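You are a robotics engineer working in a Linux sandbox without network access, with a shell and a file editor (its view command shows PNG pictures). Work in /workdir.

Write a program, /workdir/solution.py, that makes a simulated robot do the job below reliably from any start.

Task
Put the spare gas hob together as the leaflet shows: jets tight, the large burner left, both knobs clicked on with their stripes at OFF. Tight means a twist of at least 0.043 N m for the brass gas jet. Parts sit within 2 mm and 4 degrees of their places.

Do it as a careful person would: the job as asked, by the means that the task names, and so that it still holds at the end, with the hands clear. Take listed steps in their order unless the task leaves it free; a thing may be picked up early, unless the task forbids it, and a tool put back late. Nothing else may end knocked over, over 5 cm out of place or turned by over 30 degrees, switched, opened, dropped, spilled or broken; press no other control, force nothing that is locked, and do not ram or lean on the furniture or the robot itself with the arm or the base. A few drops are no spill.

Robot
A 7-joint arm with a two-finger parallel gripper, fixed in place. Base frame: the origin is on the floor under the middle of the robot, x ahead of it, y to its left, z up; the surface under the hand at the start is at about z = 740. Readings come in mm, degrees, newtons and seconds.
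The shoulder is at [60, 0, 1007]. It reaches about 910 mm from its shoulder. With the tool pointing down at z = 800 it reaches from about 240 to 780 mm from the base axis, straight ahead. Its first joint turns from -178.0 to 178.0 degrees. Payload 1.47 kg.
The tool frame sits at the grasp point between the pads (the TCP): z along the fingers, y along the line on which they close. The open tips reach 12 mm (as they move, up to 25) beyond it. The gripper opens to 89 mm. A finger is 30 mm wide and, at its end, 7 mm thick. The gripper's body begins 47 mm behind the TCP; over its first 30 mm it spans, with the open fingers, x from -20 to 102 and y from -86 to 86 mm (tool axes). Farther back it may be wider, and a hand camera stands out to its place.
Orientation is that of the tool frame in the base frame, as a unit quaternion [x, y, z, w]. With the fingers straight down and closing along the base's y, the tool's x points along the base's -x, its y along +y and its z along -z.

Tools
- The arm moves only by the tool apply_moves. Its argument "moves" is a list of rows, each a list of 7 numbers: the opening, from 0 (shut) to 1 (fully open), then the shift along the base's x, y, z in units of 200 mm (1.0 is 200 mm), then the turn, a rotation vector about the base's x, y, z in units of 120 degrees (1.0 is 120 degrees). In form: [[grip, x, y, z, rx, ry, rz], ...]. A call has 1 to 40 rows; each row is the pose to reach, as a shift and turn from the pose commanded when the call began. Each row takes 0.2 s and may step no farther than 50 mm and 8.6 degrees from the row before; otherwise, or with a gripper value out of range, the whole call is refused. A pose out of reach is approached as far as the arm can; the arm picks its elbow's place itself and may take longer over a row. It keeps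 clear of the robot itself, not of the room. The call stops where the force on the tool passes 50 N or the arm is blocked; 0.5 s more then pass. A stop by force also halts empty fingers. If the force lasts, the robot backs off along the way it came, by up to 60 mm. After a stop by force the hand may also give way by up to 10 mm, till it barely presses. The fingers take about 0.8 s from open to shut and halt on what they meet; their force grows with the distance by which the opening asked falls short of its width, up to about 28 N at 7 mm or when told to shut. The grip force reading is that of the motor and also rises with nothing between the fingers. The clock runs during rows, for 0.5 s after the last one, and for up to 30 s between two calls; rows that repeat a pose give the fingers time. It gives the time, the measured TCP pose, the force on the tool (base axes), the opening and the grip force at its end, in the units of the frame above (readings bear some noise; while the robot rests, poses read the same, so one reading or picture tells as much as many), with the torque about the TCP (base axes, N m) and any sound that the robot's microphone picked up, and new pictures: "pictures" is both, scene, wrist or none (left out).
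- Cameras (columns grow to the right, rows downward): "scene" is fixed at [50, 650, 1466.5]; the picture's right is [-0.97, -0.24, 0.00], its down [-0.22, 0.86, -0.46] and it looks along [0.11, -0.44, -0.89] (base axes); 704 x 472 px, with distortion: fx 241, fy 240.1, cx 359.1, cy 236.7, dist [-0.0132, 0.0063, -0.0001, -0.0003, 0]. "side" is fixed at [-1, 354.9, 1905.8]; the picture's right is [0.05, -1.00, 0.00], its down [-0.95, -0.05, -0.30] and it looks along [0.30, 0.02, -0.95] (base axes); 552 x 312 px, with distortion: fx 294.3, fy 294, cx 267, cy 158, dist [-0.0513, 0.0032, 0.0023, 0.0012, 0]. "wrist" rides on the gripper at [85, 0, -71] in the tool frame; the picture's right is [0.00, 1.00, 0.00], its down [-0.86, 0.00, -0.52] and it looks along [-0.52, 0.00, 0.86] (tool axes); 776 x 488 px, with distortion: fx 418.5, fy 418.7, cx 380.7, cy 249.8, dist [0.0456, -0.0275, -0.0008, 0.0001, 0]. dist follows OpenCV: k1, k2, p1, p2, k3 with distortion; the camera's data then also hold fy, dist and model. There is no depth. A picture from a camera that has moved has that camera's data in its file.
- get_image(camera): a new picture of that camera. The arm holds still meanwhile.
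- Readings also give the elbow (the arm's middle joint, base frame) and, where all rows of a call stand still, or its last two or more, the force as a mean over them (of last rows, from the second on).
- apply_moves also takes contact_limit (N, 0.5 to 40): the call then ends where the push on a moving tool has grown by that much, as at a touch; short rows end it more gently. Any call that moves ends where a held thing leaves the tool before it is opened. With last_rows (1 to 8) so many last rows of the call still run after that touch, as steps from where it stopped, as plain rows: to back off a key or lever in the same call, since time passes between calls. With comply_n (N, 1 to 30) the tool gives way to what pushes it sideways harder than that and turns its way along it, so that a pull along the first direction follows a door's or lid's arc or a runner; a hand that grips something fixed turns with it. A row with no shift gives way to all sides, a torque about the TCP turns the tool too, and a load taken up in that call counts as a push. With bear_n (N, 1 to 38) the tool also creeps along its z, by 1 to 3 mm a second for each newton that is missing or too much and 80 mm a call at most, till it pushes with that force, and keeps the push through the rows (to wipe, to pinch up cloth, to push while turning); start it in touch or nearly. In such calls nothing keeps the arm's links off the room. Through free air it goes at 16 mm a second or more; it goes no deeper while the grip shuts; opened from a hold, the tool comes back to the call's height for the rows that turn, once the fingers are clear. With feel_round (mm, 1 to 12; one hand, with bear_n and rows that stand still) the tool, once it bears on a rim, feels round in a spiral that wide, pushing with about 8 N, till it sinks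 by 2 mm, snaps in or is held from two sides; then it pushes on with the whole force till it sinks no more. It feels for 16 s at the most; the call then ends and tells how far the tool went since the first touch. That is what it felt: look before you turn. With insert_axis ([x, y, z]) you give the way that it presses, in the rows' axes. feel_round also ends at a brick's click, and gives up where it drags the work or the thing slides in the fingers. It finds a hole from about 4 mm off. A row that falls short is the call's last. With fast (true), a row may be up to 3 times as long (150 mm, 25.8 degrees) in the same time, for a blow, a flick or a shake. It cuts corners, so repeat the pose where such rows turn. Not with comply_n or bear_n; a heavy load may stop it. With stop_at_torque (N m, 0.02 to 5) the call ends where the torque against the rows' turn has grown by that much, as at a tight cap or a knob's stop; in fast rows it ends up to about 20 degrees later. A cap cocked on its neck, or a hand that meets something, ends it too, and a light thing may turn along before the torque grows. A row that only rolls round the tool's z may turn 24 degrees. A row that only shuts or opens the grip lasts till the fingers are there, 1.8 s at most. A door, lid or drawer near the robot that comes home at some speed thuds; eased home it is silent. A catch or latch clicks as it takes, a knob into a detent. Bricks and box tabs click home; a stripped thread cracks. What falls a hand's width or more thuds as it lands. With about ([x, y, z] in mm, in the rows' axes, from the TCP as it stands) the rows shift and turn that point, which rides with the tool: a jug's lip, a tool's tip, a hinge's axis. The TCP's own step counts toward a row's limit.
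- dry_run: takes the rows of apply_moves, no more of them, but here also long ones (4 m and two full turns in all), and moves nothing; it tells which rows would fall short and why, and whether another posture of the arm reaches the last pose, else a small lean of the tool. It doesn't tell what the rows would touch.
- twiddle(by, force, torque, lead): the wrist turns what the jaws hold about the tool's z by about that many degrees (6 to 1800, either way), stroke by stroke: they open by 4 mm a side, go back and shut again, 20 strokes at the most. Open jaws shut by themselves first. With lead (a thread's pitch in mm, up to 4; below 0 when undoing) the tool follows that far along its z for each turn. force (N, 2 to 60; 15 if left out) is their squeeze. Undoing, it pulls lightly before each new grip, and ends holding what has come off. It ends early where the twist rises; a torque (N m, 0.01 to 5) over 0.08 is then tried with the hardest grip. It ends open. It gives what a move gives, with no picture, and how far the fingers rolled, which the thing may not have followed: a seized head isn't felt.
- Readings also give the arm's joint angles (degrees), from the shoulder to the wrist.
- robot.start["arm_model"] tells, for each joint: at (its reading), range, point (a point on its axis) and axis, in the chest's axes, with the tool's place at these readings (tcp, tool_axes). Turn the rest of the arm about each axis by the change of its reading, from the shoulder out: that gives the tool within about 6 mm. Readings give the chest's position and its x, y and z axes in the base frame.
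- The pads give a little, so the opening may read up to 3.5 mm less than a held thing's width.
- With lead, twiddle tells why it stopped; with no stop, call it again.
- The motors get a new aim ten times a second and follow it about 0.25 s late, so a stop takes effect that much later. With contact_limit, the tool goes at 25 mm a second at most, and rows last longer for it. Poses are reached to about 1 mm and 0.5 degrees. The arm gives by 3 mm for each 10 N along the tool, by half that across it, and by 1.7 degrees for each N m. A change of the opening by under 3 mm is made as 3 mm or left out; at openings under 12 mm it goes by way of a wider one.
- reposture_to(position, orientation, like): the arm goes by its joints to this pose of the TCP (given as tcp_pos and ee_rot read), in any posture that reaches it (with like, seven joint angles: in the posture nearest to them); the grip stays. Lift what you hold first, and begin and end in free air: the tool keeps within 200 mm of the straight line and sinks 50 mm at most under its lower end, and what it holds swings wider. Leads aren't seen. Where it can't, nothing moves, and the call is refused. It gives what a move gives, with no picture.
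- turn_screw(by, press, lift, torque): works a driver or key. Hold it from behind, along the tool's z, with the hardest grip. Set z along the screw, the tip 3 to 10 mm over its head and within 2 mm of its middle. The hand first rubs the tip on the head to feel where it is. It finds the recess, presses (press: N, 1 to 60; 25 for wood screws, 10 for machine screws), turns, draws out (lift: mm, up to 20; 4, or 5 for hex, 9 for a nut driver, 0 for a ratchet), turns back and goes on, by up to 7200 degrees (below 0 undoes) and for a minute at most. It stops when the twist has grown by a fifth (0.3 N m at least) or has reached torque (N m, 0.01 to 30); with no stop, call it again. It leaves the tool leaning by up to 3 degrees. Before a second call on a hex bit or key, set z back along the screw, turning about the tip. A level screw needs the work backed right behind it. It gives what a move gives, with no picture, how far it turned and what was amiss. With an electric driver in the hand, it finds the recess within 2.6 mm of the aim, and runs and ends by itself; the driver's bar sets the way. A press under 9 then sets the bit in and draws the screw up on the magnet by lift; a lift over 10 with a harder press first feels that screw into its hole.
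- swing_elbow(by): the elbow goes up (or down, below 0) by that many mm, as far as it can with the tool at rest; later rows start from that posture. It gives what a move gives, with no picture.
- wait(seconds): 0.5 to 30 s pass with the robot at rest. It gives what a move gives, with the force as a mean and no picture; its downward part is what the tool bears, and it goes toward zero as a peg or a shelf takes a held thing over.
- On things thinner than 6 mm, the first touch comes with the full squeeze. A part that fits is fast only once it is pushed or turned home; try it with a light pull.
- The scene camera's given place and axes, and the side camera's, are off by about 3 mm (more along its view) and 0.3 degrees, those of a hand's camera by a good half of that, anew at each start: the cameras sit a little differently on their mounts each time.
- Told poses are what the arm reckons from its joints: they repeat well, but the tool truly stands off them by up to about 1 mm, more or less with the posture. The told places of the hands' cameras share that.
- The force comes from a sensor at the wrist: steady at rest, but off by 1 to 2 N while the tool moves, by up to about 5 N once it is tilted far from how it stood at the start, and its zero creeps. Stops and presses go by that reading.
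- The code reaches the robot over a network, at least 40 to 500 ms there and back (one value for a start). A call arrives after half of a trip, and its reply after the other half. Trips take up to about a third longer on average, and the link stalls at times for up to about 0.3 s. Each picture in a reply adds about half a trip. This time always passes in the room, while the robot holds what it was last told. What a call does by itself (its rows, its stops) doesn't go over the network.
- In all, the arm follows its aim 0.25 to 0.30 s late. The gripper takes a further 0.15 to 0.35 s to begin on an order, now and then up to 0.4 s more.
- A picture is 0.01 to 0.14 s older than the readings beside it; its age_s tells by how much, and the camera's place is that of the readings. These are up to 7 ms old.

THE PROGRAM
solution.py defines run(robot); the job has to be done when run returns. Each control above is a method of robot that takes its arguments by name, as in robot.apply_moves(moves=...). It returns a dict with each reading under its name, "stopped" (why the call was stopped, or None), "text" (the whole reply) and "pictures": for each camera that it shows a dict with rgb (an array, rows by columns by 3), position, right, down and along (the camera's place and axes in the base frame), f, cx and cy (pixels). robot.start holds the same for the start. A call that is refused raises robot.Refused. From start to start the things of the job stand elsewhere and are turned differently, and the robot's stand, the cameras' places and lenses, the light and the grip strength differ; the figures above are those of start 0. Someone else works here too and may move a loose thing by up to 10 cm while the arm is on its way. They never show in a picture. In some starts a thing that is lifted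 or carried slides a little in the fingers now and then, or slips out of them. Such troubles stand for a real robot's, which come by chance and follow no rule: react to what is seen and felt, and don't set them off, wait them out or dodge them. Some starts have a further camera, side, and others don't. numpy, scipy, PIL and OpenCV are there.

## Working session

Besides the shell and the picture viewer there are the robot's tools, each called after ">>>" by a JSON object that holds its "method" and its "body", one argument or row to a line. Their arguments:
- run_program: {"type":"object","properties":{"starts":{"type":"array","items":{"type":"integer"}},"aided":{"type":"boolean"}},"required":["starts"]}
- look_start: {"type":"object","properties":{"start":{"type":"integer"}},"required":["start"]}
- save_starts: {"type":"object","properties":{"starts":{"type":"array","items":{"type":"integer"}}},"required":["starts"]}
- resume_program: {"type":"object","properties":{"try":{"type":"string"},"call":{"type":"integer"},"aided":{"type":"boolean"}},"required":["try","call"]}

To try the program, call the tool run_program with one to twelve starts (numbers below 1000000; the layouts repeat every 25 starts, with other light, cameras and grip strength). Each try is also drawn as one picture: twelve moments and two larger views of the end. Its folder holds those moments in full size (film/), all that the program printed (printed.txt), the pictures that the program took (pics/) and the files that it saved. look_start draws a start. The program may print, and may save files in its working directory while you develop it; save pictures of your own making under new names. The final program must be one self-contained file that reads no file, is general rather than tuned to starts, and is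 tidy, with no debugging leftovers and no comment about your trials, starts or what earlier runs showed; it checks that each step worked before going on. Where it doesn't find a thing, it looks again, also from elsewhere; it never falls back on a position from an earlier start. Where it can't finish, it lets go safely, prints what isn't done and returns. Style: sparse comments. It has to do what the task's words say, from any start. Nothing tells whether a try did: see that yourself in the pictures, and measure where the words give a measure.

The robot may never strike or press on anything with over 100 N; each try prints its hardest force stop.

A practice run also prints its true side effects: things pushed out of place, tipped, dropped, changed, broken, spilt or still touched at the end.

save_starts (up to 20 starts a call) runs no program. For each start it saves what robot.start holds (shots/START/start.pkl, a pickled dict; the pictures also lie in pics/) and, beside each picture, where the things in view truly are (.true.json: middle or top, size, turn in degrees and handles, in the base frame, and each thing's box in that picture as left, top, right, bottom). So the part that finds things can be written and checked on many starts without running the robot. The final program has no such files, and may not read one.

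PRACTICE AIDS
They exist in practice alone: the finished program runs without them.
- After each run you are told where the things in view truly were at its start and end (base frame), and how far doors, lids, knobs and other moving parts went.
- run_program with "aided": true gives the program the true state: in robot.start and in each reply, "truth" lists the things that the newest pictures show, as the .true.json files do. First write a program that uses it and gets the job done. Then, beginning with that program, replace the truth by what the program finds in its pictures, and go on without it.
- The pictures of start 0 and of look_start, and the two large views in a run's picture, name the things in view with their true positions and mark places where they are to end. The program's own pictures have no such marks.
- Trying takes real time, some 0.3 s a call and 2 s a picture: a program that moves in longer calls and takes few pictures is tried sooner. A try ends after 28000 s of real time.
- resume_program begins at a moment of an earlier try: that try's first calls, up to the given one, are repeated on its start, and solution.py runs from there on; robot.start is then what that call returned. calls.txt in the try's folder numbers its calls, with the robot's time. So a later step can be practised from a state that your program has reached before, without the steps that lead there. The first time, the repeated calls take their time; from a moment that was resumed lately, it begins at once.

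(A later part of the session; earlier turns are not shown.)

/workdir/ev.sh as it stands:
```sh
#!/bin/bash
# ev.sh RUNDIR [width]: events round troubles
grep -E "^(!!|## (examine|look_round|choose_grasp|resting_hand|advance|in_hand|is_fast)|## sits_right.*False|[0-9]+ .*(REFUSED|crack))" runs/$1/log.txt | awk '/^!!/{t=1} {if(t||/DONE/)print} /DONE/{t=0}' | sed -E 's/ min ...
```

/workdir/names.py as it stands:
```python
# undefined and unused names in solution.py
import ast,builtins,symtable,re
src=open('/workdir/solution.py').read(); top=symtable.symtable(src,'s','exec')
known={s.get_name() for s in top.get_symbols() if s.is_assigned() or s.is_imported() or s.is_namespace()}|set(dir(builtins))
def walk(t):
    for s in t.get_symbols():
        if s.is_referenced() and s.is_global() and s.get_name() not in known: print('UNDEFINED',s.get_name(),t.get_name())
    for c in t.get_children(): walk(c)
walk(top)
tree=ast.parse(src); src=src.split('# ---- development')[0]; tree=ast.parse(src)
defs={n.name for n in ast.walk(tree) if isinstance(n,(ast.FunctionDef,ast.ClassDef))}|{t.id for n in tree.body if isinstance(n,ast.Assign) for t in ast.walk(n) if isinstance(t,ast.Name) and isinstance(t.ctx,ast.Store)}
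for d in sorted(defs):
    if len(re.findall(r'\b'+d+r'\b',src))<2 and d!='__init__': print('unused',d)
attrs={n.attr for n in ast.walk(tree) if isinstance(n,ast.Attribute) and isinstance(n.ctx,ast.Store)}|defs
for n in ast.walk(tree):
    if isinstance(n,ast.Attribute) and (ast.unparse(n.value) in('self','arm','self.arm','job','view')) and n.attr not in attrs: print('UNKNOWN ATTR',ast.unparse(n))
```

>>> {"method": "run_program", "body": {
  "starts": [1,2,9,11],
  "aided": true
}}

```text
start 1: the program ran to its end; ended at 2408 s after 1210 calls; force stops 0; side effects: none; picture: runs/027_start1/film.png
truly, at the start (base frame, mm): spare gas hob middle [424.0, 423.0, 770.0], turned -45.0 degrees; mixing tube middle [257.0, 330.0, 753.0], turned -179.0 degrees; steel drip ring middle [566.0, 147.0, 747.0], turned -39.0 degrees; large burner crown middle [670.0, -52.0, 749.0], turned -146.0 degrees; large burner cap middle [589.0, -1.0, 748.0], turned -32.0 degrees; iron pan support middle [752.0, 221.0, 768.0], turned -32.0 degrees; mixing tube middle [13.0, 651.0, 753.0], turned -105.0 degrees; steel drip ring middle [95.0, 584.0, 747.0], turned -45.0 degrees; small burner crown middle [-58.0, 665.0, 749.0], turned -144.0 degrees; small burner cap middle [25.0, 486.0, 748.0], turned -44.0 degrees; iron pan support middle [207.0, 728.0, 768.0], turned 13.0 degrees; brass gas jet middle [308.0, 304.0, 747.0], turned 24.0 degrees; black gas knob middle [370.0, 196.0, 753.0], turned 120.0 degrees; brass gas jet middle [432.0, 195.0, 747.0], turned -134.0 degrees; black gas knob middle [139.0, 406.0, 753.0], turned 143.0 degrees
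truly, at the end (base frame, mm): spare gas hob middle [424.0, 423.0, 770.0], turned -45.0 degrees; steel drip ring middle [499.0, 388.0, 797.0], turned -15.0 degrees; large burner crown middle [375.0, 514.0, 817.0], turned -127.0 degrees; large burner cap middle [376.0, 514.0, 828.0], turned 27.0 degrees; iron pan support middle [500.0, 390.0, 818.0], turned -45.0 degrees; mixing tube middle [375.0, 513.0, 803.0], turned -132.0 degrees; steel drip ring middle [375.0, 512.0, 797.0], turned -72.0 degrees; small burner crown middle [500.0, 389.0, 817.0], turned 166.0 degrees; small burner cap middle [500.0, 389.0, 828.0], turned -177.0 degrees; iron pan support middle [374.0, 513.0, 818.0], turned -45.0 degrees; black gas knob middle [417.0, 306.0, 805.0], turned -45.0 degrees; black gas knob middle [292.0, 430.0, 805.0], turned -45.0 degrees; gas hob leaflet middle [644.0, 639.0, 873.0], turned -47.0 degrees
the held thing left the tool; trying again
the held thing left the tool; trying again
the held thing left the tool; trying again
the held thing left the tool; trying again
the held thing left the tool; trying again
the held thing left the tool; trying again
the held thing left the tool; trying again
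row 1 steps farther than a row can; nothing moved; trying again
calls 1210 pictures 264 time 2408.0

start 2: the program ran to its end; ended at 4703 s after 2177 calls; force stops 0; side effects: none; picture: runs/027_start2/film.png
truly, at the start (base frame, mm): spare gas hob middle [526.0, 422.0, 770.0], turned -45.0 degrees; mixing tube middle [317.0, 298.0, 753.0], turned 3.0 degrees; steel drip ring middle [622.0, 79.0, 747.0], turned 6.0 degrees; large burner crown middle [746.0, -1.0, 749.0], turned 103.0 degrees; large burner cap middle [674.0, -62.0, 748.0], turned -133.0 degrees; iron pan support middle [834.0, 186.0, 768.0], turned -80.0 degrees; mixing tube middle [367.0, 352.0, 753.0], turned 38.0 degrees; steel drip ring middle [188.0, 488.0, 747.0], turned 50.0 degrees; small burner crown middle [153.0, 602.0, 749.0], turned -82.0 degrees; small burner cap middle [152.0, 795.0, 748.0], turned -29.0 degrees; iron pan support middle [321.0, 630.0, 768.0], turned -39.0 degrees; brass gas jet middle [417.0, 248.0, 747.0], turned -10.0 degrees; black gas knob middle [453.0, 197.0, 753.0], turned 117.0 degrees; brass gas jet middle [397.0, 323.0, 747.0], turned 11.0 degrees; black gas knob middle [291.0, 419.0, 753.0], turned -25.0 degrees
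truly, at the end (base frame, mm): spare gas hob middle [526.0, 422.0, 770.0], turned -45.0 degrees; mixing tube middle [602.0, 388.0, 803.0], turned 3.0 degrees; steel drip ring middle [602.0, 387.0, 797.0], turned 33.0 degrees; large burner crown middle [477.0, 513.0, 817.0], turned 154.0 degrees; large burner cap middle [477.0, 513.0, 828.0], turned -121.0 degrees; iron pan support middle [603.0, 389.0, 818.0], turned -45.0 degrees; mixing tube middle [478.0, 513.0, 803.0], turned 33.0 degrees; steel drip ring middle [477.0, 512.0, 797.0], turned 26.0 degrees; small burner crown middle [590.0, 411.0, 814.0], turned -144.0 degrees; small burner cap middle [584.0, 419.0, 815.0], turned -144.0 degrees; iron pan support middle [477.0, 512.0, 818.0], turned -45.0 degrees; brass gas jet middle [602.0, 389.0, 799.0], turned 118.0 degrees; black gas knob middle [519.0, 305.0, 805.0], turned -45.0 degrees; brass gas jet middle [477.0, 513.0, 799.0], turned 53.0 degrees; black gas knob middle [394.0, 429.0, 805.0], turned -45.0 degrees; gas hob leaflet middle [685.0, 665.0, 873.0], turned -47.0 degrees
the held thing left the tool; trying again
the held thing left the tool; trying again
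the pan support is no longer where it was; trying again
the held thing left the tool; trying again
the small cap does not sit right
GAVE UP the small cap is not to be found small cap 1
the small crown does not sit right
the fingers met something beside the small crown; trying again
the hand met something on its way down; trying again
the small crown is out of reach; trying again
GAVE UP the small crown is not to be found small crown 1
calls 2177 pictures 480 time 4702.7

start 9: the program ran to its end; ended at 1385 s after 674 calls; force stops 0; side effects: none; picture: runs/027_start9/film.png
truly, at the start (base frame, mm): spare gas hob middle [649.0, 87.0, 770.0], turned -95.0 degrees; mixing tube middle [413.0, -43.0, 753.0], turned -109.0 degrees; steel drip ring middle [473.0, -236.0, 747.0], turned -88.0 degrees; large burner crown middle [589.0, -294.0, 749.0], turned -23.0 degrees; large burner cap middle [471.0, -365.0, 748.0], turned 27.0 degrees; iron pan support middle [738.0, -308.0, 768.0], turned 98.0 degrees; mixing tube middle [438.0, 74.0, 753.0], turned 118.0 degrees; steel drip ring middle [513.0, 402.0, 747.0], turned -15.0 degrees; small burner crown middle [525.0, 587.0, 749.0], turned 151.0 degrees; small burner cap middle [438.0, 564.0, 748.0], turned 85.0 degrees; iron pan support middle [709.0, 429.0, 768.0], turned -65.0 degrees; brass gas jet middle [419.0, 13.0, 747.0], turned -37.0 degrees; black gas knob middle [443.0, -128.0, 753.0], turned -100.0 degrees; brass gas jet middle [487.0, 141.0, 747.0], turned 159.0 degrees; black gas knob middle [455.0, 198.0, 753.0], turned 174.0 degrees
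truly, at the end (base frame, mm): spare gas hob middle [649.0, 87.0, 770.0], turned -94.0 degrees; mixing tube middle [673.0, 8.0, 803.0], turned -99.0 degrees; steel drip ring middle [674.0, 8.0, 797.0], turned -58.0 degrees; large burner crown middle [688.0, 183.0, 817.0], turned 33.0 degrees; large burner cap middle [688.0, 183.0, 828.0], turned 52.0 degrees; iron pan support middle [673.0, 8.0, 818.0], turned 86.0 degrees; mixing tube middle [687.0, 184.0, 803.0], turned 121.0 degrees; steel drip ring middle [688.0, 184.0, 797.0], turned -39.0 degrees; small burner crown middle [673.0, 9.0, 817.0], turned 103.0 degrees; small burner cap middle [673.0, 10.0, 828.0], turned 74.0 degrees; iron pan support middle [686.0, 184.0, 818.0], turned -95.0 degrees; black gas knob middle [555.0, 17.0, 805.0], turned -94.0 degrees; black gas knob middle [569.0, 193.0, 805.0], turned -95.0 degrees; gas hob leaflet middle [937.0, 136.0, 873.0], turned -93.0 degrees
the held thing left the tool; trying again
the held thing left the tool; trying again
the large cap is no longer where it was; trying again
the held thing left the tool; trying again
calls 674 pictures 158 time 1384.0

start 11: the program ran to its end; ended at 6585 s after 3362 calls; force stops 0; side effects: none; picture: runs/027_start11/film.png
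truly, at the start (base frame, mm): spare gas hob middle [631.0, 76.0, 770.0], turned -96.0 degrees; mixing tube middle [436.0, -135.0, 753.0], turned 45.0 degrees; steel drip ring middle [482.0, -248.0, 747.0], turned -74.0 degrees; large burner crown middle [533.0, -392.0, 749.0], turned 147.0 degrees; large burner cap middle [404.0, -397.0, 748.0], turned -64.0 degrees; iron pan support middle [763.0, -270.0, 768.0], turned -77.0 degrees; mixing tube middle [510.0, 329.0, 753.0], turned -87.0 degrees; steel drip ring middle [509.0, 426.0, 747.0], turned 90.0 degrees; small burner crown middle [509.0, 555.0, 749.0], turned 14.0 degrees; small burner cap middle [407.0, 615.0, 748.0], turned -151.0 degrees; iron pan support middle [747.0, 488.0, 768.0], turned -40.0 degrees; brass gas jet middle [431.0, 243.0, 747.0], turned -73.0 degrees; black gas knob middle [390.0, 11.0, 753.0], turned 47.0 degrees; brass gas jet middle [463.0, 125.0, 747.0], turned 140.0 degrees; black gas knob middle [433.0, 321.0, 753.0], turned 137.0 degrees
truly, at the end (base frame, mm): spare gas hob middle [630.0, 76.0, 770.0], turned -96.0 degrees; mixing tube middle [652.0, -3.0, 803.0], turned 65.0 degrees; steel drip ring middle [651.0, -2.0, 797.0], turned -46.0 degrees; large burner crown middle [670.0, 171.0, 817.0], turned -158.0 degrees; large burner cap middle [671.0, 171.0, 828.0], turned -15.0 degrees; iron pan support middle [652.0, -4.0, 818.0], turned -96.0 degrees; mixing tube middle [670.0, 171.0, 803.0], turned 153.0 degrees; steel drip ring middle [669.0, 170.0, 797.0], turned 63.0 degrees; small burner crown middle [651.0, -3.0, 817.0], turned -38.0 degrees; small burner cap middle [652.0, -4.0, 828.0], turned 148.0 degrees; iron pan support middle [670.0, 172.0, 818.0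], turned -96.0 degrees; black gas knob middle [535.0, 9.0, 805.0], turned -96.0 degrees; black gas knob middle [147.0, -127.0, 57.0], turned -142.0 degrees; gas hob leaflet middle [910.0, 99.0, 873.0], turned -89.0 degrees
the held thing left the tool; trying again
the held thing left the tool; trying again
the held thing left the tool; trying again
the held thing left the tool; trying again
the held thing left the tool; trying again
the fingers did not get the knob; trying again
the held thing left the tool; trying again
the knob does not sit right
the fingers did not get the knob; trying again
row 1 steps farther than a row can; nothing moved; trying again
GAVE UP the knob is not to be found knob -1
calls 3362 pictures 707 time 6584.7
```

```bash
cd /workdir; grep -n -B6 -A3 "REFUSED" runs/027_start1/log.txt runs/027_start11/log.txt | sed -E 's/^runs.027_//' | cut -c1-230
```

```text
start1/log.txt-1234-993 travel.go._send2 t 1935.6 [688.0, 301.4, 942.7] F [0.1, -0.7, 1.0] Mz -0.01 w 2.9 q [21, 58, 14, 33, -12, 89, -150] 
start1/log.txt-1235-994 descend.go._send2 t 1939.1 [692.2, 303.8, 873.4] F [0.1, -0.9, 1.0] Mz -0.01 w 2.9 q [20, 58, 14, 46, -13, 77, -149] 
start1/log.txt-1236-995 PIC examine_fallen.look_round.look_at
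start1/log.txt-1237-996 rise.go._send2 t 1940.5 [692.7, 303.0, 914.0] F [-0.2, -0.8, 1.1] Mz -0.01 w 2.9 q [20, 58, 15, 38, -12, 84, -150] 
start1/log.txt-1238-997 rise.go._send2 t 1941.7 [687.7, 301.0, 943.7] F [-0.2, -1.2, 1.0] Mz -0.01 w 2.9 q [21, 58, 14, 34, -12, 89, -150] 
start1/log.txt-1239-998 travel.go._send2 t 1943.6 [688.4, 300.7, 942.5] F [0.0, -0.9, 0.8] Mz -0.01 w 2.9 q [23, 63, 13, 23, -11, 94, -144] out of reach, approached as far as the arm can: row 2 (row 2: the arm is stretched; short 
start1/log.txt:1240:999 apply_moves REFUSED row 1 steps farther than a row can; nothing moved
start1/log.txt-1241-1000 travel.go._send2 t 1947.9 [397.6, 387.6, 963.8] F [-0.3, -0.8, 0.9] Mz 0.02 w 2.9 q [35, -6, 14, 134, -2, 27, 6] 
start1/log.txt-1242-1001 PIC watch_hob.look.look_at
start1/log.txt-1243-## track_hob True 1 [438.0, 450.1, 790.0] -44.97 err [0.0, -2.6] 0.03
--
start11/log.txt-2967-## examine_fallen knob at [638.0, -166.0, -50.0] -> None
start11/log.txt-2968-2541 rise.go._send2 t 4973.4 [360.7, -480.8, 861.3] F [-1.3, -0.3, 2.0] Mz 0.17 w 88.8 q [-13, 20, -46, 128, -60, 10, 94] 
start11/log.txt-2969-2542 rise.go._send2 t 4974.4 [361.2, -480.7, 943.1] F [-0.9, -0.4, 2.2] Mz 0.11 w 88.8 q [-13, 7, -42, 127, -51, 23, 80] 
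start11/log.txt-2970-2543 travel.go._send2 t 4979.3 [403.6, 316.5, 944.2] F [-1.3, -0.7, 2.3] Mz -0.01 w 3.2 q [31, -13, 1, 151, -69, -3, 65] 
start11/log.txt-2971-2544 travel.go._send2 t 4981.7 [407.3, 408.7, 944.1] F [-0.7, -0.8, 2.3] Mz 0.01 w 3.2 q [60, 0, -18, 143, -36, -9, 30] out of reach, approached as far as the arm can: row 3 (row 3: the arm can't take that pos
start11/log.txt-2972-2545 descend.go._send2 t 4983.2 [406.5, 409.5, 943.8] F [-0.8, -0.7, 2.2] Mz 0.0 w 3.2 q [60, 0, -18, 143, -36, -9, 30] out of reach, approached as far as the arm can: row 1 (row 1: the arm can't take that pos
start11/log.txt:2973:2546 apply_moves REFUSED row 1 steps farther than a row can; nothing moved
start11/log.txt-2974-2547 travel.go._send2 t 4985.7 [588.3, 76.5, 963.1] F [-1.3, -0.4, 2.4] Mz 0.05 w 3.2 q [42, -2, -32, 128, -15, 30, 27] 
start11/log.txt-2975-2548 swing_elbow t 4986.5 [588.1, 76.5, 962.9] F [-1.4, -0.4, 2.3] Mz 0.05 w 3.2 q [42, -2, -32, 128, -16, 30, 28] out of reach, approached as far as the arm can: row 1
start11/log.txt-2976-2549 PIC watch_hob.look.look_at
```

```bash
cd /workdir && ./ev.sh 027_start2 150 | head -90
```

```text
!! DROPPED jet row 4 of 7 hand [2, -111, 57] ([-8, -119, 7], 'tilt', 90)
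!! advance the held thing left the tool
examine jet at [0, -112, 0] -> [-6.7, -118.7, 7] tilt 90 err [1.1, -0.5, 0] true tilt 90 yaw 53.0
choose_grasp ready False w 14 twist 103 pitch 70 roll 0 slack 69 intr 0
resting_hand at [-0, -112, 0] head 100 pitch -20 tilt 0
examine jet at [-0, -111, 0] -> [0.3, -112.4, 9] tilt 0 err [0.6, 0.1, 0] true tilt 0 yaw 42.0
choose_grasp ready True w 14 twist 0 pitch 0 roll 0 slack 174 intr 0
in_hand jet shift -0.8 share 0.93 TRUE shift [-0.3, -0.2, 0.1] tilt 0
in_hand jet shift -0.8 share 0.93 TRUE shift [-0.6, -1.3, 0.5] tilt 0
is_fast True
advance DONE jet -1 setbacks 1.25 t 215.1 cpu 11
advance DONE jet 1 setbacks 0.5 t 416.8 cpu 19
!! DROPPED mixing tube row 0 of 5 hand [-74, -77, 72] ([-69, -143, 13], 'tilt', 0)
!! advance the held thing left the tool
look_round half 99 [-68, -142, 13] tilt 2 | [-67, -141, 13] tilt 6 | [-67, -140, 13] tilt 6 cpu 29
look_round half 15 [-68, -142, 13] tilt 1 | [-68, -142, 13] tilt 1 | [-69, -141, 13] tilt 2 cpu 31
examine mixing tube at [-68, -142, 0] -> [-69, -141.9, 13] tilt 0 err [0.7, 0.2, 0] true tilt 0 yaw 33.0
examine_fallen mixing tube at [-74, -77, 0] -> [-69, -141.9, 13] tilt 0 err [0.7, 0.2, 0] true tilt 0 yaw 33.0
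choose_grasp ready True w 26 twist 0 pitch 0 roll 0 slack 201 intr 0
in_hand mixing tube shift 0.6 share 0.98 TRUE shift [-0.3, -0.8, 0.2] tilt 0
in_hand mixing tube shift -0.5 share 1.00 TRUE shift [-0.8, -0.7, 0.9] tilt 0
advance DONE mixing tube -1 setbacks 1 t 514.2 cpu 32
advance DONE mixing tube 1 setbacks 0 t 657.5 cpu 49
advance DONE drip ring -1 setbacks 0 t 692.3 cpu 51
advance DONE drip ring 1 setbacks 0 t 752.8 cpu 53
advance DONE large crown -1 setbacks 0 t 795.3 cpu 56
advance DONE small crown 1 setbacks 0 t 829.5 cpu 58
advance DONE large cap -1 setbacks 0 t 865.5 cpu 60
advance DONE small cap 1 setbacks 0 t 910.2 cpu 61
advance DONE pan support -1 setbacks 0 t 941.2 cpu 66
!! advance the pan support is no longer where it was
look_round half 99 [309, 24, -23] tilt 1 | [311, 23, -21] tilt 3 cpu 80
look_round half 15 [309, 24, -21] tilt 0 cpu 87
examine pan support at [309, 24, -49] -> [308.4, 24.4, -22] tilt 0 err [0.1, -0.9, 0] true tilt 0 yaw -79.0
examine_fallen pan support at [395, 20, -50] -> [308.4, 24.4, -22] tilt 0 err [0.1, -0.9, 0] true tilt 0 yaw -79.0
choose_grasp ready True w 8 twist -9 pitch 10 roll 0 slack 47 intr 0
look_round half 99 [309, -15, -20] tilt 0 cpu 102
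examine pan support at [309, -15, -48] -> [308.3, -15.1, -22] tilt 0 err [0.1, -0.8, 0] true tilt 0 yaw -79.0
examine_fallen pan support at [308, -16, -50] -> [308.3, -15.1, -22] tilt 0 err [0.1, -0.8, 0] true tilt 0 yaw -79.0
choose_grasp ready True w 8 twist -7 pitch 0 roll 0 slack 41 intr 0
!! DROPPED pan support row 3 of 5 hand [89, -42, 144] ([103, -4, 37], 'tilt', 6)
!! advance the held thing left the tool
look_round half 99 [105, -4, 38] tilt 6 cpu 117
examine pan support at [102, -3, 10] -> None
examine_fallen pan support at [88, -0, 0] -> [104.9, -4.2, 38.2] tilt 6 err [1, -1.3, 1.2] true tilt 6 yaw -55.0
choose_grasp ready True w 8 twist 2 pitch 2 roll -6 slack 98 intr 0
in_hand pan support shift -0.7 share 0.72 TRUE shift [0, -0.7, 1.4] tilt 6
in_hand pan support shift -1.0 share 0.64 TRUE shift [-0.5, -2, -0.2] tilt 0
advance DONE pan support 1 setbacks 2.25 t 1171.7 cpu 118
!! advance the small cap is not to be found
!! GAVE UP the small cap is not to be found
examine knob at [-153, -198, -50] -> [-154.3, -197.5, -36.5] tilt 0 err [1.1, 0.4, 0.5] true tilt 0 yaw -25.0
choose_grasp ready True w 12 twist 5 pitch 0 roll 0 slack 244 intr 0
in_hand knob shift 2.8 share 0.84 TRUE shift [-0.7, -0.1, -0.2] tilt 0
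in_hand knob shift 2.4 share 0.86 TRUE shift [-0.6, -0.6, -0] tilt 0
advance DONE knob -1 setbacks 0 t 1903.3 cpu 213
!! advance the fingers met something beside the small crown
look_round half 99 [18, 180, -1] tilt 98 cpu 331
look_round half 15 [14, 192, -29] tilt 85 | [7, 198, -28] tilt 90 | [22, 191, -1] tilt 89 cpu 334
examine_fallen small crown at [76, 196, -50] -> [14.1, 192, -29.4] tilt 85 err [96.5, 164.7, -53.4] true tilt 90 yaw -144.0
choose_grasp ready False w 42 twist -20 pitch 38 roll 0 slack 21 intr 62
!! advance the hand met something on its way down
look_round half 99 [16, 247, -4] tilt 71 | [10, 215, -18] tilt 95 | [-43, 262, -25] tilt 74 cpu 341
look_round half 15 [20, 250, -9] tilt 76 | [16, 243, -16] tilt 85 | [16, 244, -17] tilt 69 cpu 344
examine_fallen small crown at [14, 192, -50] -> [19.9, 249.5, -9.3] tilt 76 err [141.3, 201.3, -33.3] true tilt 90 yaw -144.0
!! choose_grasp the small crown is out of reach
look_round half 99  cpu 351
examine small crown at [660, -213, -50] -> None
examine_fallen small crown at [660, -213, -50] -> None
look_round half 99  cpu 355
examine small crown at [-360, -305, -50] -> None
examine_fallen small crown at [-360, -305, -50] -> None
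look_round half 99  cpu 359
examine small crown at [-491, -306, -50] -> None
examine_fallen small crown at [-491, -306, -50] -> None
look_round half 99  cpu 363
examine small crown at [-269, -305, -50] -> None
examine_fallen small crown at [-269, -305, -50] -> None
look_round half 99  cpu 367
examine small crown at [311, -299, -50] -> None
examine_fallen small crown at [311, -299, -50] -> None
look_round half 99  cpu 371
examine small crown at [-443, -306, -50] -> None
examine_fallen small crown at [-443, -306, -50] -> None
look_round half 99 [-702, -194, -13] tilt 114 cpu 378
!! look_round the hand finds no place to look from
look_round half 99  cpu 381
examine small crown at [419, -313, -50] -> None
examine_fallen small crown at [419, -313, -50] -> None
look_round half 99  cpu 385
```

```bash
cd /workdir && ./ev.sh 027_start11 160 | awk '/DONE pan support 1/{f=1} f' | head -70
```

```text
advance DONE pan support 1 setbacks 1.25 t 1367.0 cpu 206
!! DROPPED knob row 2 of 6 hand [-36, -136, 115] ([102, -262, -37], 'tilt', 0)
!! advance the held thing left the tool
look_round half 99  cpu 217
examine knob at [-35, -136, 0] -> None
examine_fallen knob at [-35, -136, 0] -> None
look_round half 99  cpu 232
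examine knob at [-88, -40, 0] -> None
examine_fallen knob at [-88, -40, 0] -> None
look_round half 99  cpu 248
examine knob at [88, -40, 0] -> None
examine_fallen knob at [88, -40, 0] -> None
look_round half 99 [101, -262, -36] tilt 2 cpu 266
examine knob at [101, -261, -49] -> [100.9, -261.5, -36.5] tilt 0 err [1, 0.6, 0.5] true tilt 0 yaw 47.0
examine_fallen knob at [100, -263, -50] -> [100.9, -261.5, -36.5] tilt 0 err [1, 0.6, 0.5] true tilt 0 yaw 47.0
choose_grasp ready True w 12 twist 136 pitch 0 roll 0 slack 392 intr 0
in_hand knob shift 3.1 share 0.86 TRUE shift [0, 0.2, -0.4] tilt 0
in_hand knob shift 2.8 share 0.88 TRUE shift [-0.5, -0.1, -0.1] tilt 0
advance DONE knob -1 setbacks 1 t 1669.1 cpu 267
!! advance the fingers did not get the knob
look_round half 99  cpu 407
examine knob at [639, -81, -50] -> None
examine_fallen knob at [639, -81, -50] -> None
look_round half 99  cpu 416
examine knob at [450, -281, -50] -> None
examine_fallen knob at [450, -281, -50] -> None
look_round half 99  cpu 422
examine knob at [598, -268, -50] -> None
examine_fallen knob at [598, -268, -50] -> None
look_round half 99  cpu 427
examine knob at [306, -299, -50] -> None
examine_fallen knob at [306, -299, -50] -> None
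look_round half 99  cpu 432
examine knob at [507, -278, -50] -> None
examine_fallen knob at [507, -278, -50] -> None
look_round half 99  cpu 437
examine knob at [-79, -336, -50] -> None
examine_fallen knob at [-79, -336, -50] -> None
look_round half 99  cpu 443
examine knob at [110, -320, -50] -> None
examine_fallen knob at [110, -320, -50] -> None
look_round half 99  cpu 450
examine knob at [384, -291, -50] -> None
examine_fallen knob at [384, -291, -50] -> None
look_round half 99  cpu 457
examine knob at [638, -167, -50] -> None
examine_fallen knob at [638, -167, -50] -> None
look_round half 99  cpu 464
examine knob at [-263, -359, -50] -> None
examine_fallen knob at [-263, -359, -50] -> None
look_round half 99  cpu 470
examine knob at [-321, -367, -50] -> None
examine_fallen knob at [-321, -367, -50] -> None
look_round half 99  cpu 477
examine knob at [615, 97, -50] -> None
examine_fallen knob at [615, 97, -50] -> None
look_round half 99  cpu 483
examine knob at [-138, -348, -50] -> None
examine_fallen knob at [-138, -348, -50] -> None
look_round half 99  cpu 491
examine knob at [599, -267, -50] -> None
examine_fallen knob at [599, -267, -50] -> None
look_round half 99  cpu 497
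examine knob at [-675, -181, -50] -> None
examine_fallen knob at [-675, -181, -50] -> None
look_round half 99  cpu 504
examine knob at [-151, -347, -50] -> None
examine_fallen knob at [-151, -347, -50] -> None
look_round half 99 [248, -311, -33] tilt 98 cpu 510
look_round half 15  cpu 513
```

```bash
cd /workdir && ./ev.sh 027_start1 140 | grep -E "DROPPED|DONE|!!|choose_grasp|examine_fallen" | cut -c1-140; echo; ./ev.sh 027_start9 140 | grep -E "DROPPED|!!|examine_fallen" | cut -c1-140;  echo; ./ev.sh 027_start11 140 | grep -E "DROPPED|DONE" | cut -c1-140
```

```text
advance DONE jet -1 setbacks 0.5 t 219.1 cpu 10
!! DROPPED jet row 5 of 12 hand [59, -136, 64] ([16, -226, -43], 'tilt', 90)
!! advance the held thing left the tool
choose_grasp ready False w 14 twist 40 pitch 0 roll 0 slack 363 intr 0
choose_grasp ready False w 14 twist 87 pitch 70 roll 0 slack 189 intr 0
choose_grasp ready True w 14 twist 0 pitch 0 roll 0 slack 243 intr 0
advance DONE jet 1 setbacks 1.5 t 434.7 cpu 20
!! DROPPED mixing tube row 4 of 9 hand [-168, -35, 71] ([-246, -76, -37], 'tilt', 0)
!! advance the held thing left the tool
examine_fallen mixing tube at [-166, -35, 0] -> [-245, -76.9, -37] tilt 0 err [0.1, -1, 0] true tilt 0 yaw -108.0
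choose_grasp ready True w 26 twist 0 pitch 0 roll 0 slack 135 intr 0
advance DONE mixing tube -1 setbacks 1 t 549.8 cpu 34
!! DROPPED mixing tube row 0 of 6 hand [22, -107, 80] ([-19, -166, -37], 'tilt', 0)
!! advance the held thing left the tool
examine_fallen mixing tube at [23, -106, 0] -> [-18.1, -166.4, -37] tilt 0 err [0.5, -0.7, 0] true tilt 0 yaw -180.0
choose_grasp ready False w 26 twist -9 pitch 0 roll 0 slack 304 intr 0
examine_fallen mixing tube at [-0, -112, 0] -> [0, -112.4, 13] tilt 0 err [0.6, -1.3, 0] true tilt 0 yaw 177.0
choose_grasp ready True w 26 twist -0 pitch 0 roll 0 slack 243 intr 0
advance DONE mixing tube 1 setbacks 1.25 t 740.1 cpu 66
advance DONE drip ring -1 setbacks 0 t 780.9 cpu 67
advance DONE drip ring 1 setbacks 0 t 839.1 cpu 69
!! DROPPED large crown row 8 of 15 hand [75, -52, 69] ([124, -67, 12], 'tilt', 11)
!! advance the held thing left the tool
examine_fallen large crown at [74, -52, 0] -> [124.9, -68.9, 9] tilt 0 err [-0.3, -1.8, -3] true tilt 11 yaw -103.0
choose_grasp ready True w 58 twist 45 pitch 0 roll 0 slack 199 intr 0
advance DONE large crown -1 setbacks 1 t 947.3 cpu 83
!! DROPPED small crown row 12 of 14 hand [88, -0, 83] ([55, -12, 18], 'tilt', 21)
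!! advance the held thing left the tool
examine_fallen small crown at [87, -1, 0] -> [58.7, -13, 9] tilt 0 err [2.4, -3.4, -9] true tilt 21 yaw 165.0
choose_grasp ready False w 42 twist -58 pitch 0 roll 0 slack 141 intr 0
examine_fallen small crown at [0, -112, 0] -> [-3.9, -114.3, 9] tilt 0 err [0.5, -0.9, 0] true tilt 0 yaw 175.0
choose_grasp ready True w 42 twist 0 pitch 0 roll 0 slack 246 intr 0
advance DONE small crown 1 setbacks 1.25 t 1109.2 cpu 111
advance DONE large cap -1 setbacks 0 t 1147.8 cpu 113
!! DROPPED small cap row 3 of 11 hand [-95, -120, 98] ([-90, 1, 38], 'tilt', 0)
!! advance the held thing left the tool
examine_fallen small cap at [-95, -121, 0] -> None
examine_fallen small cap at [88, -40, 0] -> None
examine_fallen small cap at [-88, -40, 0] -> None
examine_fallen small cap at [-182, -240, -50] -> None
examine_fallen small cap at [134, -228, -50] -> None
examine_fallen small cap at [-81, -286, -50] -> [-80.2, -287.9, -42.5] tilt 0 err [-0.2, -0.8, -0.5] true tilt 0 yaw -106.0
choose_grasp ready True w 44 twist 45 pitch 0 roll 0 slack 399 intr 0
advance DONE small cap 1 setbacks 1 t 1446.6 cpu 155
advance DONE pan support -1 setbacks 0 t 1478.2 cpu 161
advance DONE pan support 1 setbacks 0 t 1510.1 cpu 166
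advance DONE knob -1 setbacks 0 t 1556.9 cpu 169
!! DROPPED knob row 4 of 14 hand [66, -171, 115] ([127, -236, -37], 'tilt', 127)
!! advance the held thing left the tool
examine_fallen knob at [66, -171, -50] -> None
examine_fallen knob at [88, -40, 0] -> None
examine_fallen knob at [-88, -40, 0] -> None
examine_fallen knob at [317, 50, -50] -> None
examine_fallen knob at [363, 125, -50] -> None
examine_fallen knob at [337, -14, -50] -> None
examine_fallen knob at [-313, 88, -50] -> None
examine_fallen knob at [-294, 1, -50] -> None
examine_fallen knob at [639, -205, -50] -> None
examine_fallen knob at [204, -298, -50] -> [127.6, -236.8, -37] tilt 127 err [-0.1, -0.6, 0] true tilt 127 yaw 139.0
choose_grasp ready False w 36 twist -72 pitch 0 roll 0 slack 364 intr 0
examine_fallen knob at [-0, -112, 0] -> [0.2, -112, 13.8] tilt 127 err [0.9, -1.2, 0.8] true tilt 127 yaw -86.0
choose_grasp ready False w 36 twist 45 pitch 45 roll 0 slack 350 intr 0
examine_fallen knob at [-0, -112, 0] -> [-14.4, -115.1, 13.5] tilt 0 err [0.4, -1.1, 0.5] true tilt 0 yaw 141.0
choose_grasp ready True w 12 twist -2 pitch 0 roll 0 slack 243 intr 0
examine_fallen knob at [-0, -111, 0] -> [0.1, -111.7, 13.5] tilt 0 err [0, -1, 0.5] true tilt 0 yaw -135.0
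choose_grasp ready True w 12 twist -97 pitch 0 roll 0 slack 242 intr 0
advance DONE knob 1 setbacks 2.75 t 2404.6 cpu 313

!! DROPPED large crown row 7 of 11 hand [-45, -6, 70] ([25, -17, 18], 'tilt', 34)
!! advance the held thing left the tool
examine_fallen large crown at [-44, -5, 0] -> [25, -16.8, 17.7] tilt 34 err [0.2, 0.4, -0.3] true tilt 34 yaw 23.0
examine_fallen large crown at [0, -111, 0] -> [-0.1, -111.5, 9] tilt 0 err [-0.1, -0.1, 0] true tilt 0 yaw 29.0
!! DROPPED small crown row 1 of 14 hand [-317, -138, 85] ([-350, -133, -30], 'tilt', 73)
!! advance the held thing left the tool
examine_fallen small crown at [-316, -138, -50] -> [-349.5, -132.5, -29.9] tilt 72 err [0.5, -0.1, 0.1] true tilt 73 yaw 123.0
examine_fallen small crown at [-0, -112, 0] -> [-6, -115.9, 9] tilt 0 err [-0.1, 0.1, 0] true tilt 0 yaw 113.0
!! advance the large cap is no longer where it was
examine_fallen large cap at [476, -171, -50] -> [412.7, -132.2, -42.5] tilt 0 err [0.6, 0.1, -0.5] true tilt 0 yaw 29.0
!! DROPPED large cap row 7 of 12 hand [-4, -22, 84] ([39, -52, 13], 'tilt', 11)
!! advance the held thing left the tool
examine_fallen large cap at [-5, -22, 0] -> [39.3, -52.4, 7.5] tilt 0 err [-0.3, -0, -5.5] true tilt 11 yaw 71.0

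advance DONE jet -1 setbacks 0.5 t 204.4 cpu 11
advance DONE jet 1 setbacks 0.5 t 366.2 cpu 19
!! DROPPED mixing tube row 3 of 6 hand [-89, -1, 71] ([-112, -59, 13], 'tilt', 90)
advance DONE mixing tube -1 setbacks 1.5 t 525.4 cpu 41
advance DONE mixing tube 1 setbacks 0 t 598.9 cpu 52
!! DROPPED drip ring row 1 of 7 hand [-147, -52, 77] ([-247, -125, -43], 'tilt', 0)
advance DONE drip ring -1 setbacks 1 t 721.9 cpu 65
advance DONE drip ring 1 setbacks 0 t 800.7 cpu 72
advance DONE large crown -1 setbacks 0 t 837.5 cpu 75
advance DONE small crown 1 setbacks 0 t 871.1 cpu 77
advance DONE large cap -1 setbacks 0 t 905.2 cpu 79
advance DONE small cap 1 setbacks 0 t 940.1 cpu 81
!! DROPPED pan support row 0 of 8 hand [-269, -106, 134] ([-344, -109, -22], 'tilt', 0)
advance DONE pan support -1 setbacks 1.25 t 1070.9 cpu 108
!! DROPPED pan support row 2 of 7 hand [165, -13, 146] ([221, 43, 4], 'tilt', 22)
advance DONE pan support 1 setbacks 1.25 t 1367.0 cpu 206
!! DROPPED knob row 2 of 6 hand [-36, -136, 115] ([102, -262, -37], 'tilt', 0)
advance DONE knob -1 setbacks 1 t 1669.1 cpu 267
!! DROPPED knob row 4 of 5 hand [-15, -120, 118] ([9, -95, 13], 'tilt', 0)
advance DONE knob 1 setbacks 2 t 3796.2 cpu 637
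```

```bash
cd /workdir && grep -n -E "^(!!|## (advance|choose_grasp|sits_right knob|is_fast|lower_home knob))|thud|snap|click" runs/027_start11/log.txt | awk -F: '$1>850' | cut -c1-200 | head -60
```

```text
889:## choose_grasp ready True w 8 twist 26 pitch 0 roll -22 slack 67 intr 0
906:## advance DONE pan support 1 setbacks 1.25 t 1367.0 cpu 206
919:## choose_grasp ready True w 12 twist 6 pitch 0 roll 0 slack 231 intr 0
930:732 travel.go._send2 t 1387.8 [530.7, 133.8, 904.9] F [-0.5, -0.6, 0.9] Mz 0.01 w 18.8 q [12, 8, 4, 118, -1, 54, -61] heard: thud, thud
933:!! DROPPED knob row 2 of 6 hand [-36.0, -136.0, 115.0] ([102.0, -262.0, -37.0], 'tilt', 0)
934:!! advance the held thing left the tool
1069:## choose_grasp ready True w 12 twist 136 pitch 0 roll 0 slack 392 intr 0
1090:873 lower.go._send2 t 1667.9 [554.2, 183.7, 830.9] F [0.5, -0.7, 1.9] Mz 0.01 w 12.0 q [11, 21, 10, 114, -6, 45, 31] heard: snap stopped in row 13: TOUCH
1092:## advance DONE knob -1 setbacks 1 t 1669.1 cpu 267
1098:## sits_right knob -1 True share 0.70 off 0.4 err [0.1, -0.1, 0.5] true tilt 0 yaw -96.0 mine -6.2
1515:## choose_grasp ready False w 36 twist 139 pitch -20 roll 0 slack 95 intr 0
1523:!! advance the fingers did not get the knob
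2230:## choose_grasp ready False w 36 twist -80 pitch -0 roll 1 slack 186 intr 0
2242:!! DROPPED knob row 4 of 5 hand [-15.0, -120.0, 118.0] ([9.0, -95.0, 13.0], 'tilt', 0)
2243:!! advance the held thing left the tool
2271:## choose_grasp ready True w 12 twist -45 pitch 10 roll 0 slack 235 intr 0
2292:1939 lower.go._send2 t 3795.0 [535.7, 8.2, 833.2] F [-0.2, 1.0, 0.6] Mz 0.0 w 12.0 q [3, 8, -2, 136, -3, 27, 10] heard: snap stopped in row 13: TOUCH
2294:## advance DONE knob 1 setbacks 2 t 3796.2 cpu 637
2300:## sits_right knob 1 True share 0.68 off 0.5 err [0.0, -0.1, 0.5] true tilt 0 yaw -96.0 mine -6.2
2301:## sits_right knob -1 False share 0.00 off 0.0 err [19.1, 174.9, 0.5] true tilt 0 yaw -96.0 mine -6.2
2305:## sits_right knob -1 False share 0.00 off 0.0 err [19.0, 174.8, 0.5] true tilt 0 yaw -96.0 mine -6.2
2309:## sits_right knob -1 False share 0.00 off 0.0 err [18.8, 174.8, 0.5] true tilt 0 yaw -96.0 mine -6.2
2566:## choose_grasp ready False w 36 twist 139 pitch -20 roll 0 slack 98 intr 0
2574:!! advance the fingers did not get the knob
3882:!! advance the knob is not to be found
3883:!! GAVE UP the knob is not to be found
```

```bash
cd /workdir && sed -n '1092,1135p' runs/027_start11/log.txt | sed -E 's/ q \[[^]]*\]//; s/Mz \S+ //' | cut -c1-170; sed -n '2200,2232p' runs/027_start11/log.txt | grep '##' | cut -c1-200;  sed -n '1500,1523p' runs/027_start11/log.txt | grep -E '##|!!' | cut -c1-200
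```

```text
## advance DONE knob -1 setbacks 1 t 1669.1 cpu 267
875 rise.go._send2 t 1669.9 [553.8, 184.1, 870.9] F [-0.1, 0.2, 0.7] w 20.8 
876 rise.go._send2 t 1670.9 [553.2, 183.9, 942.5] F [-0.5, -0.2, 0.4] w 20.8 
877 travel.go._send2 t 1672.5 [587.5, 76.8, 963.3] F [-0.3, -0.3, 1.1] w 2.0 
878 PIC watch_hob.look.look_at
## track_hob True 1 [661.8, 83.6, 790.0] -96.21 err [-0.1, -0.3] -0.21
## sits_right knob -1 True share 0.70 off 0.4 err [0.1, -0.1, 0.5] true tilt 0 yaw -96.0 mine -6.2
## sits_right pan support 1 True share 0.82 off 1.4 err [-0.7, 0.2, 0.0] true tilt 0 yaw -96.0 mine -6.2
## sits_right pan support -1 True share 0.77 off 1.1 err [0.4, -0.9, 0.0] true tilt 0 yaw -96.0 mine -6.2
## sits_right small cap 1 True share 0.94 off 0.8 err [0.3, 0.2, -0.5] true tilt 0 yaw 148.0 mine -6.2
## sits_right large cap -1 True share 0.87 off 0.9 err [-0.6, 0.1, -0.5] true tilt 0 yaw -15.0 mine -6.2
879 travel.go._send2 t 1676.8 [649.4, -83.9, 943.0] F [-0.1, -0.4, 1.3] w 2.0 
880 descend.go._send2 t 1680.2 [648.3, -83.5, 873.5] F [-0.2, -0.3, 0.9] w 2.0 
881 PIC examine_fallen.look_round.look_at
882 rise.go._send2 t 1681.2 [649.1, -83.3, 913.5] F [-0.4, 0.0, 0.7] w 2.0 
883 rise.go._send2 t 1682.1 [648.7, -83.8, 943.5] F [-0.2, 0.2, 1.2] w 2.0 
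884 travel.go._send2 t 1686.1 [634.6, -152.5, 942.6] F [-0.2, -0.5, 1.1] w 2.0 
885 descend.go._send2 t 1689.5 [634.2, -153.1, 874.0] F [-0.2, -0.1, 1.0] w 2.0 
886 PIC examine_fallen.look_round.look_at
887 rise.go._send2 t 1690.4 [634.8, -152.7, 913.7] F [-0.4, -0.3, 1.1] w 2.0 
888 rise.go._send2 t 1691.3 [634.6, -153.4, 943.8] F [-0.2, -0.5, 1.1] w 2.0 
889 travel.go._send2 t 1693.7 [605.0, -111.0, 943.1] F [0.0, -0.5, 1.3] w 2.0 
890 descend.go._send2 t 1697.0 [605.0, -110.4, 877.7] F [0.0, -0.1, 1.0] w 2.0 
891 PIC examine_fallen.look_round.look_at
## look_round half 99  cpu 279
892 rise.go._send2 t 1707.7 [604.4, -110.5, 917.6] F [-0.1, -0.1, 0.5] w 2.0 
893 rise.go._send2 t 1708.5 [604.0, -110.3, 942.5] F [-0.2, -0.4, 0.6] w 2.0 
894 travel.go._send2 t 1709.9 [598.9, -110.0, 943.5] F [0.0, -0.2, 0.9] w 88.8 
895 descend.go._send2 t 1715.2 [598.7, -109.8, 823.1] F [0.1, -0.4, 0.7] w 88.8 
896 PIC examine_fallen.examine.look_at
897 rise.go._send2 t 1718.0 [598.6, -109.4, 863.9] F [-0.3, -0.3, 0.9] w 88.8 
898 rise.go._send2 t 1719.0 [598.0, -110.0, 943.2] F [-0.3, -0.1, 0.7] w 88.8 
899 travel.go._send2 t 1719.8 [616.6, -70.5, 943.2] F [0.0, 0.1, 0.3] w 88.8 
900 descend.go._send2 t 1724.2 [616.1, -70.3, 851.3] F [0.0, -0.1, 0.8] w 88.8 
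901 PIC examine_fallen.examine.look_at
902 rise.go._send2 t 1726.7 [615.8, -70.4, 891.6] F [0.4, -0.5, 0.6] w 88.8 
903 rise.go._send2 t 1727.7 [615.6, -70.5, 942.5] F [-0.1, 0.1, 0.4] w 88.8 
904 travel.go._send2 t 1729.4 [619.6, -73.4, 943.3] F [0.2, -0.2, 0.4] w 88.8 
905 descend.go._send2 t 1733.8 [619.0, -73.7, 851.1] F [-0.4, -0.2, 0.4] w 88.8 
906 PIC examine_fallen.examine.look_at
907 rise.go._send2 t 1736.4 [618.8, -73.9, 890.5] F [0.0, -0.3, 0.2] w 88.8 
908 rise.go._send2 t 1737.4 [619.0, -73.9, 942.4] F [0.1, -0.2, 0.2] w 88.8 
909 travel.go._send2 t 1738.1 [625.6, -78.7, 943.1] F [0.0, -0.3, 1.0] w 88.8 
910 descend.go._send2 t 1742.5 [625.7, -78.1, 850.5] F [-0.2, -0.1, 0.3] w 88.8 
## look_round half 99 [-82.0, -117.0, 18.0] tilt 107 cpu 584
## look_round half 15 [-88.0, -118.0, 12.0] tilt 176 | [-84.0, -119.0, 18.0] tilt 62 | [-89.0, -118.0, 14.0] tilt 114 cpu 587
## examine_fallen knob at [0.0, -200.0, -50.0] -> [-87.8, -117.8, 12.4] tilt 176 err [0.3, -0.3, -2.6] true tilt 0 yaw -96.0 mine 12.7
## choose_grasp ready False w 36 twist -80 pitch -0 roll 1 slack 186 intr 0
## look_round half 99 [639.0, -81.0, 1.0] tilt 84 | [638.0, -81.0, 1.0] tilt 88 cpu 386
## examine_fallen knob at [633.0, -81.0, -50.0] -> [638.9, -81.3, 1.5] tilt 84 err [-42.1, -726.7, -13.5] true tilt 0 yaw -96.0 mine 2.2
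## choose_grasp ready False w 36 twist 139 pitch -20 roll 0 slack 95 intr 0
!! advance the fingers did not get the knob
```

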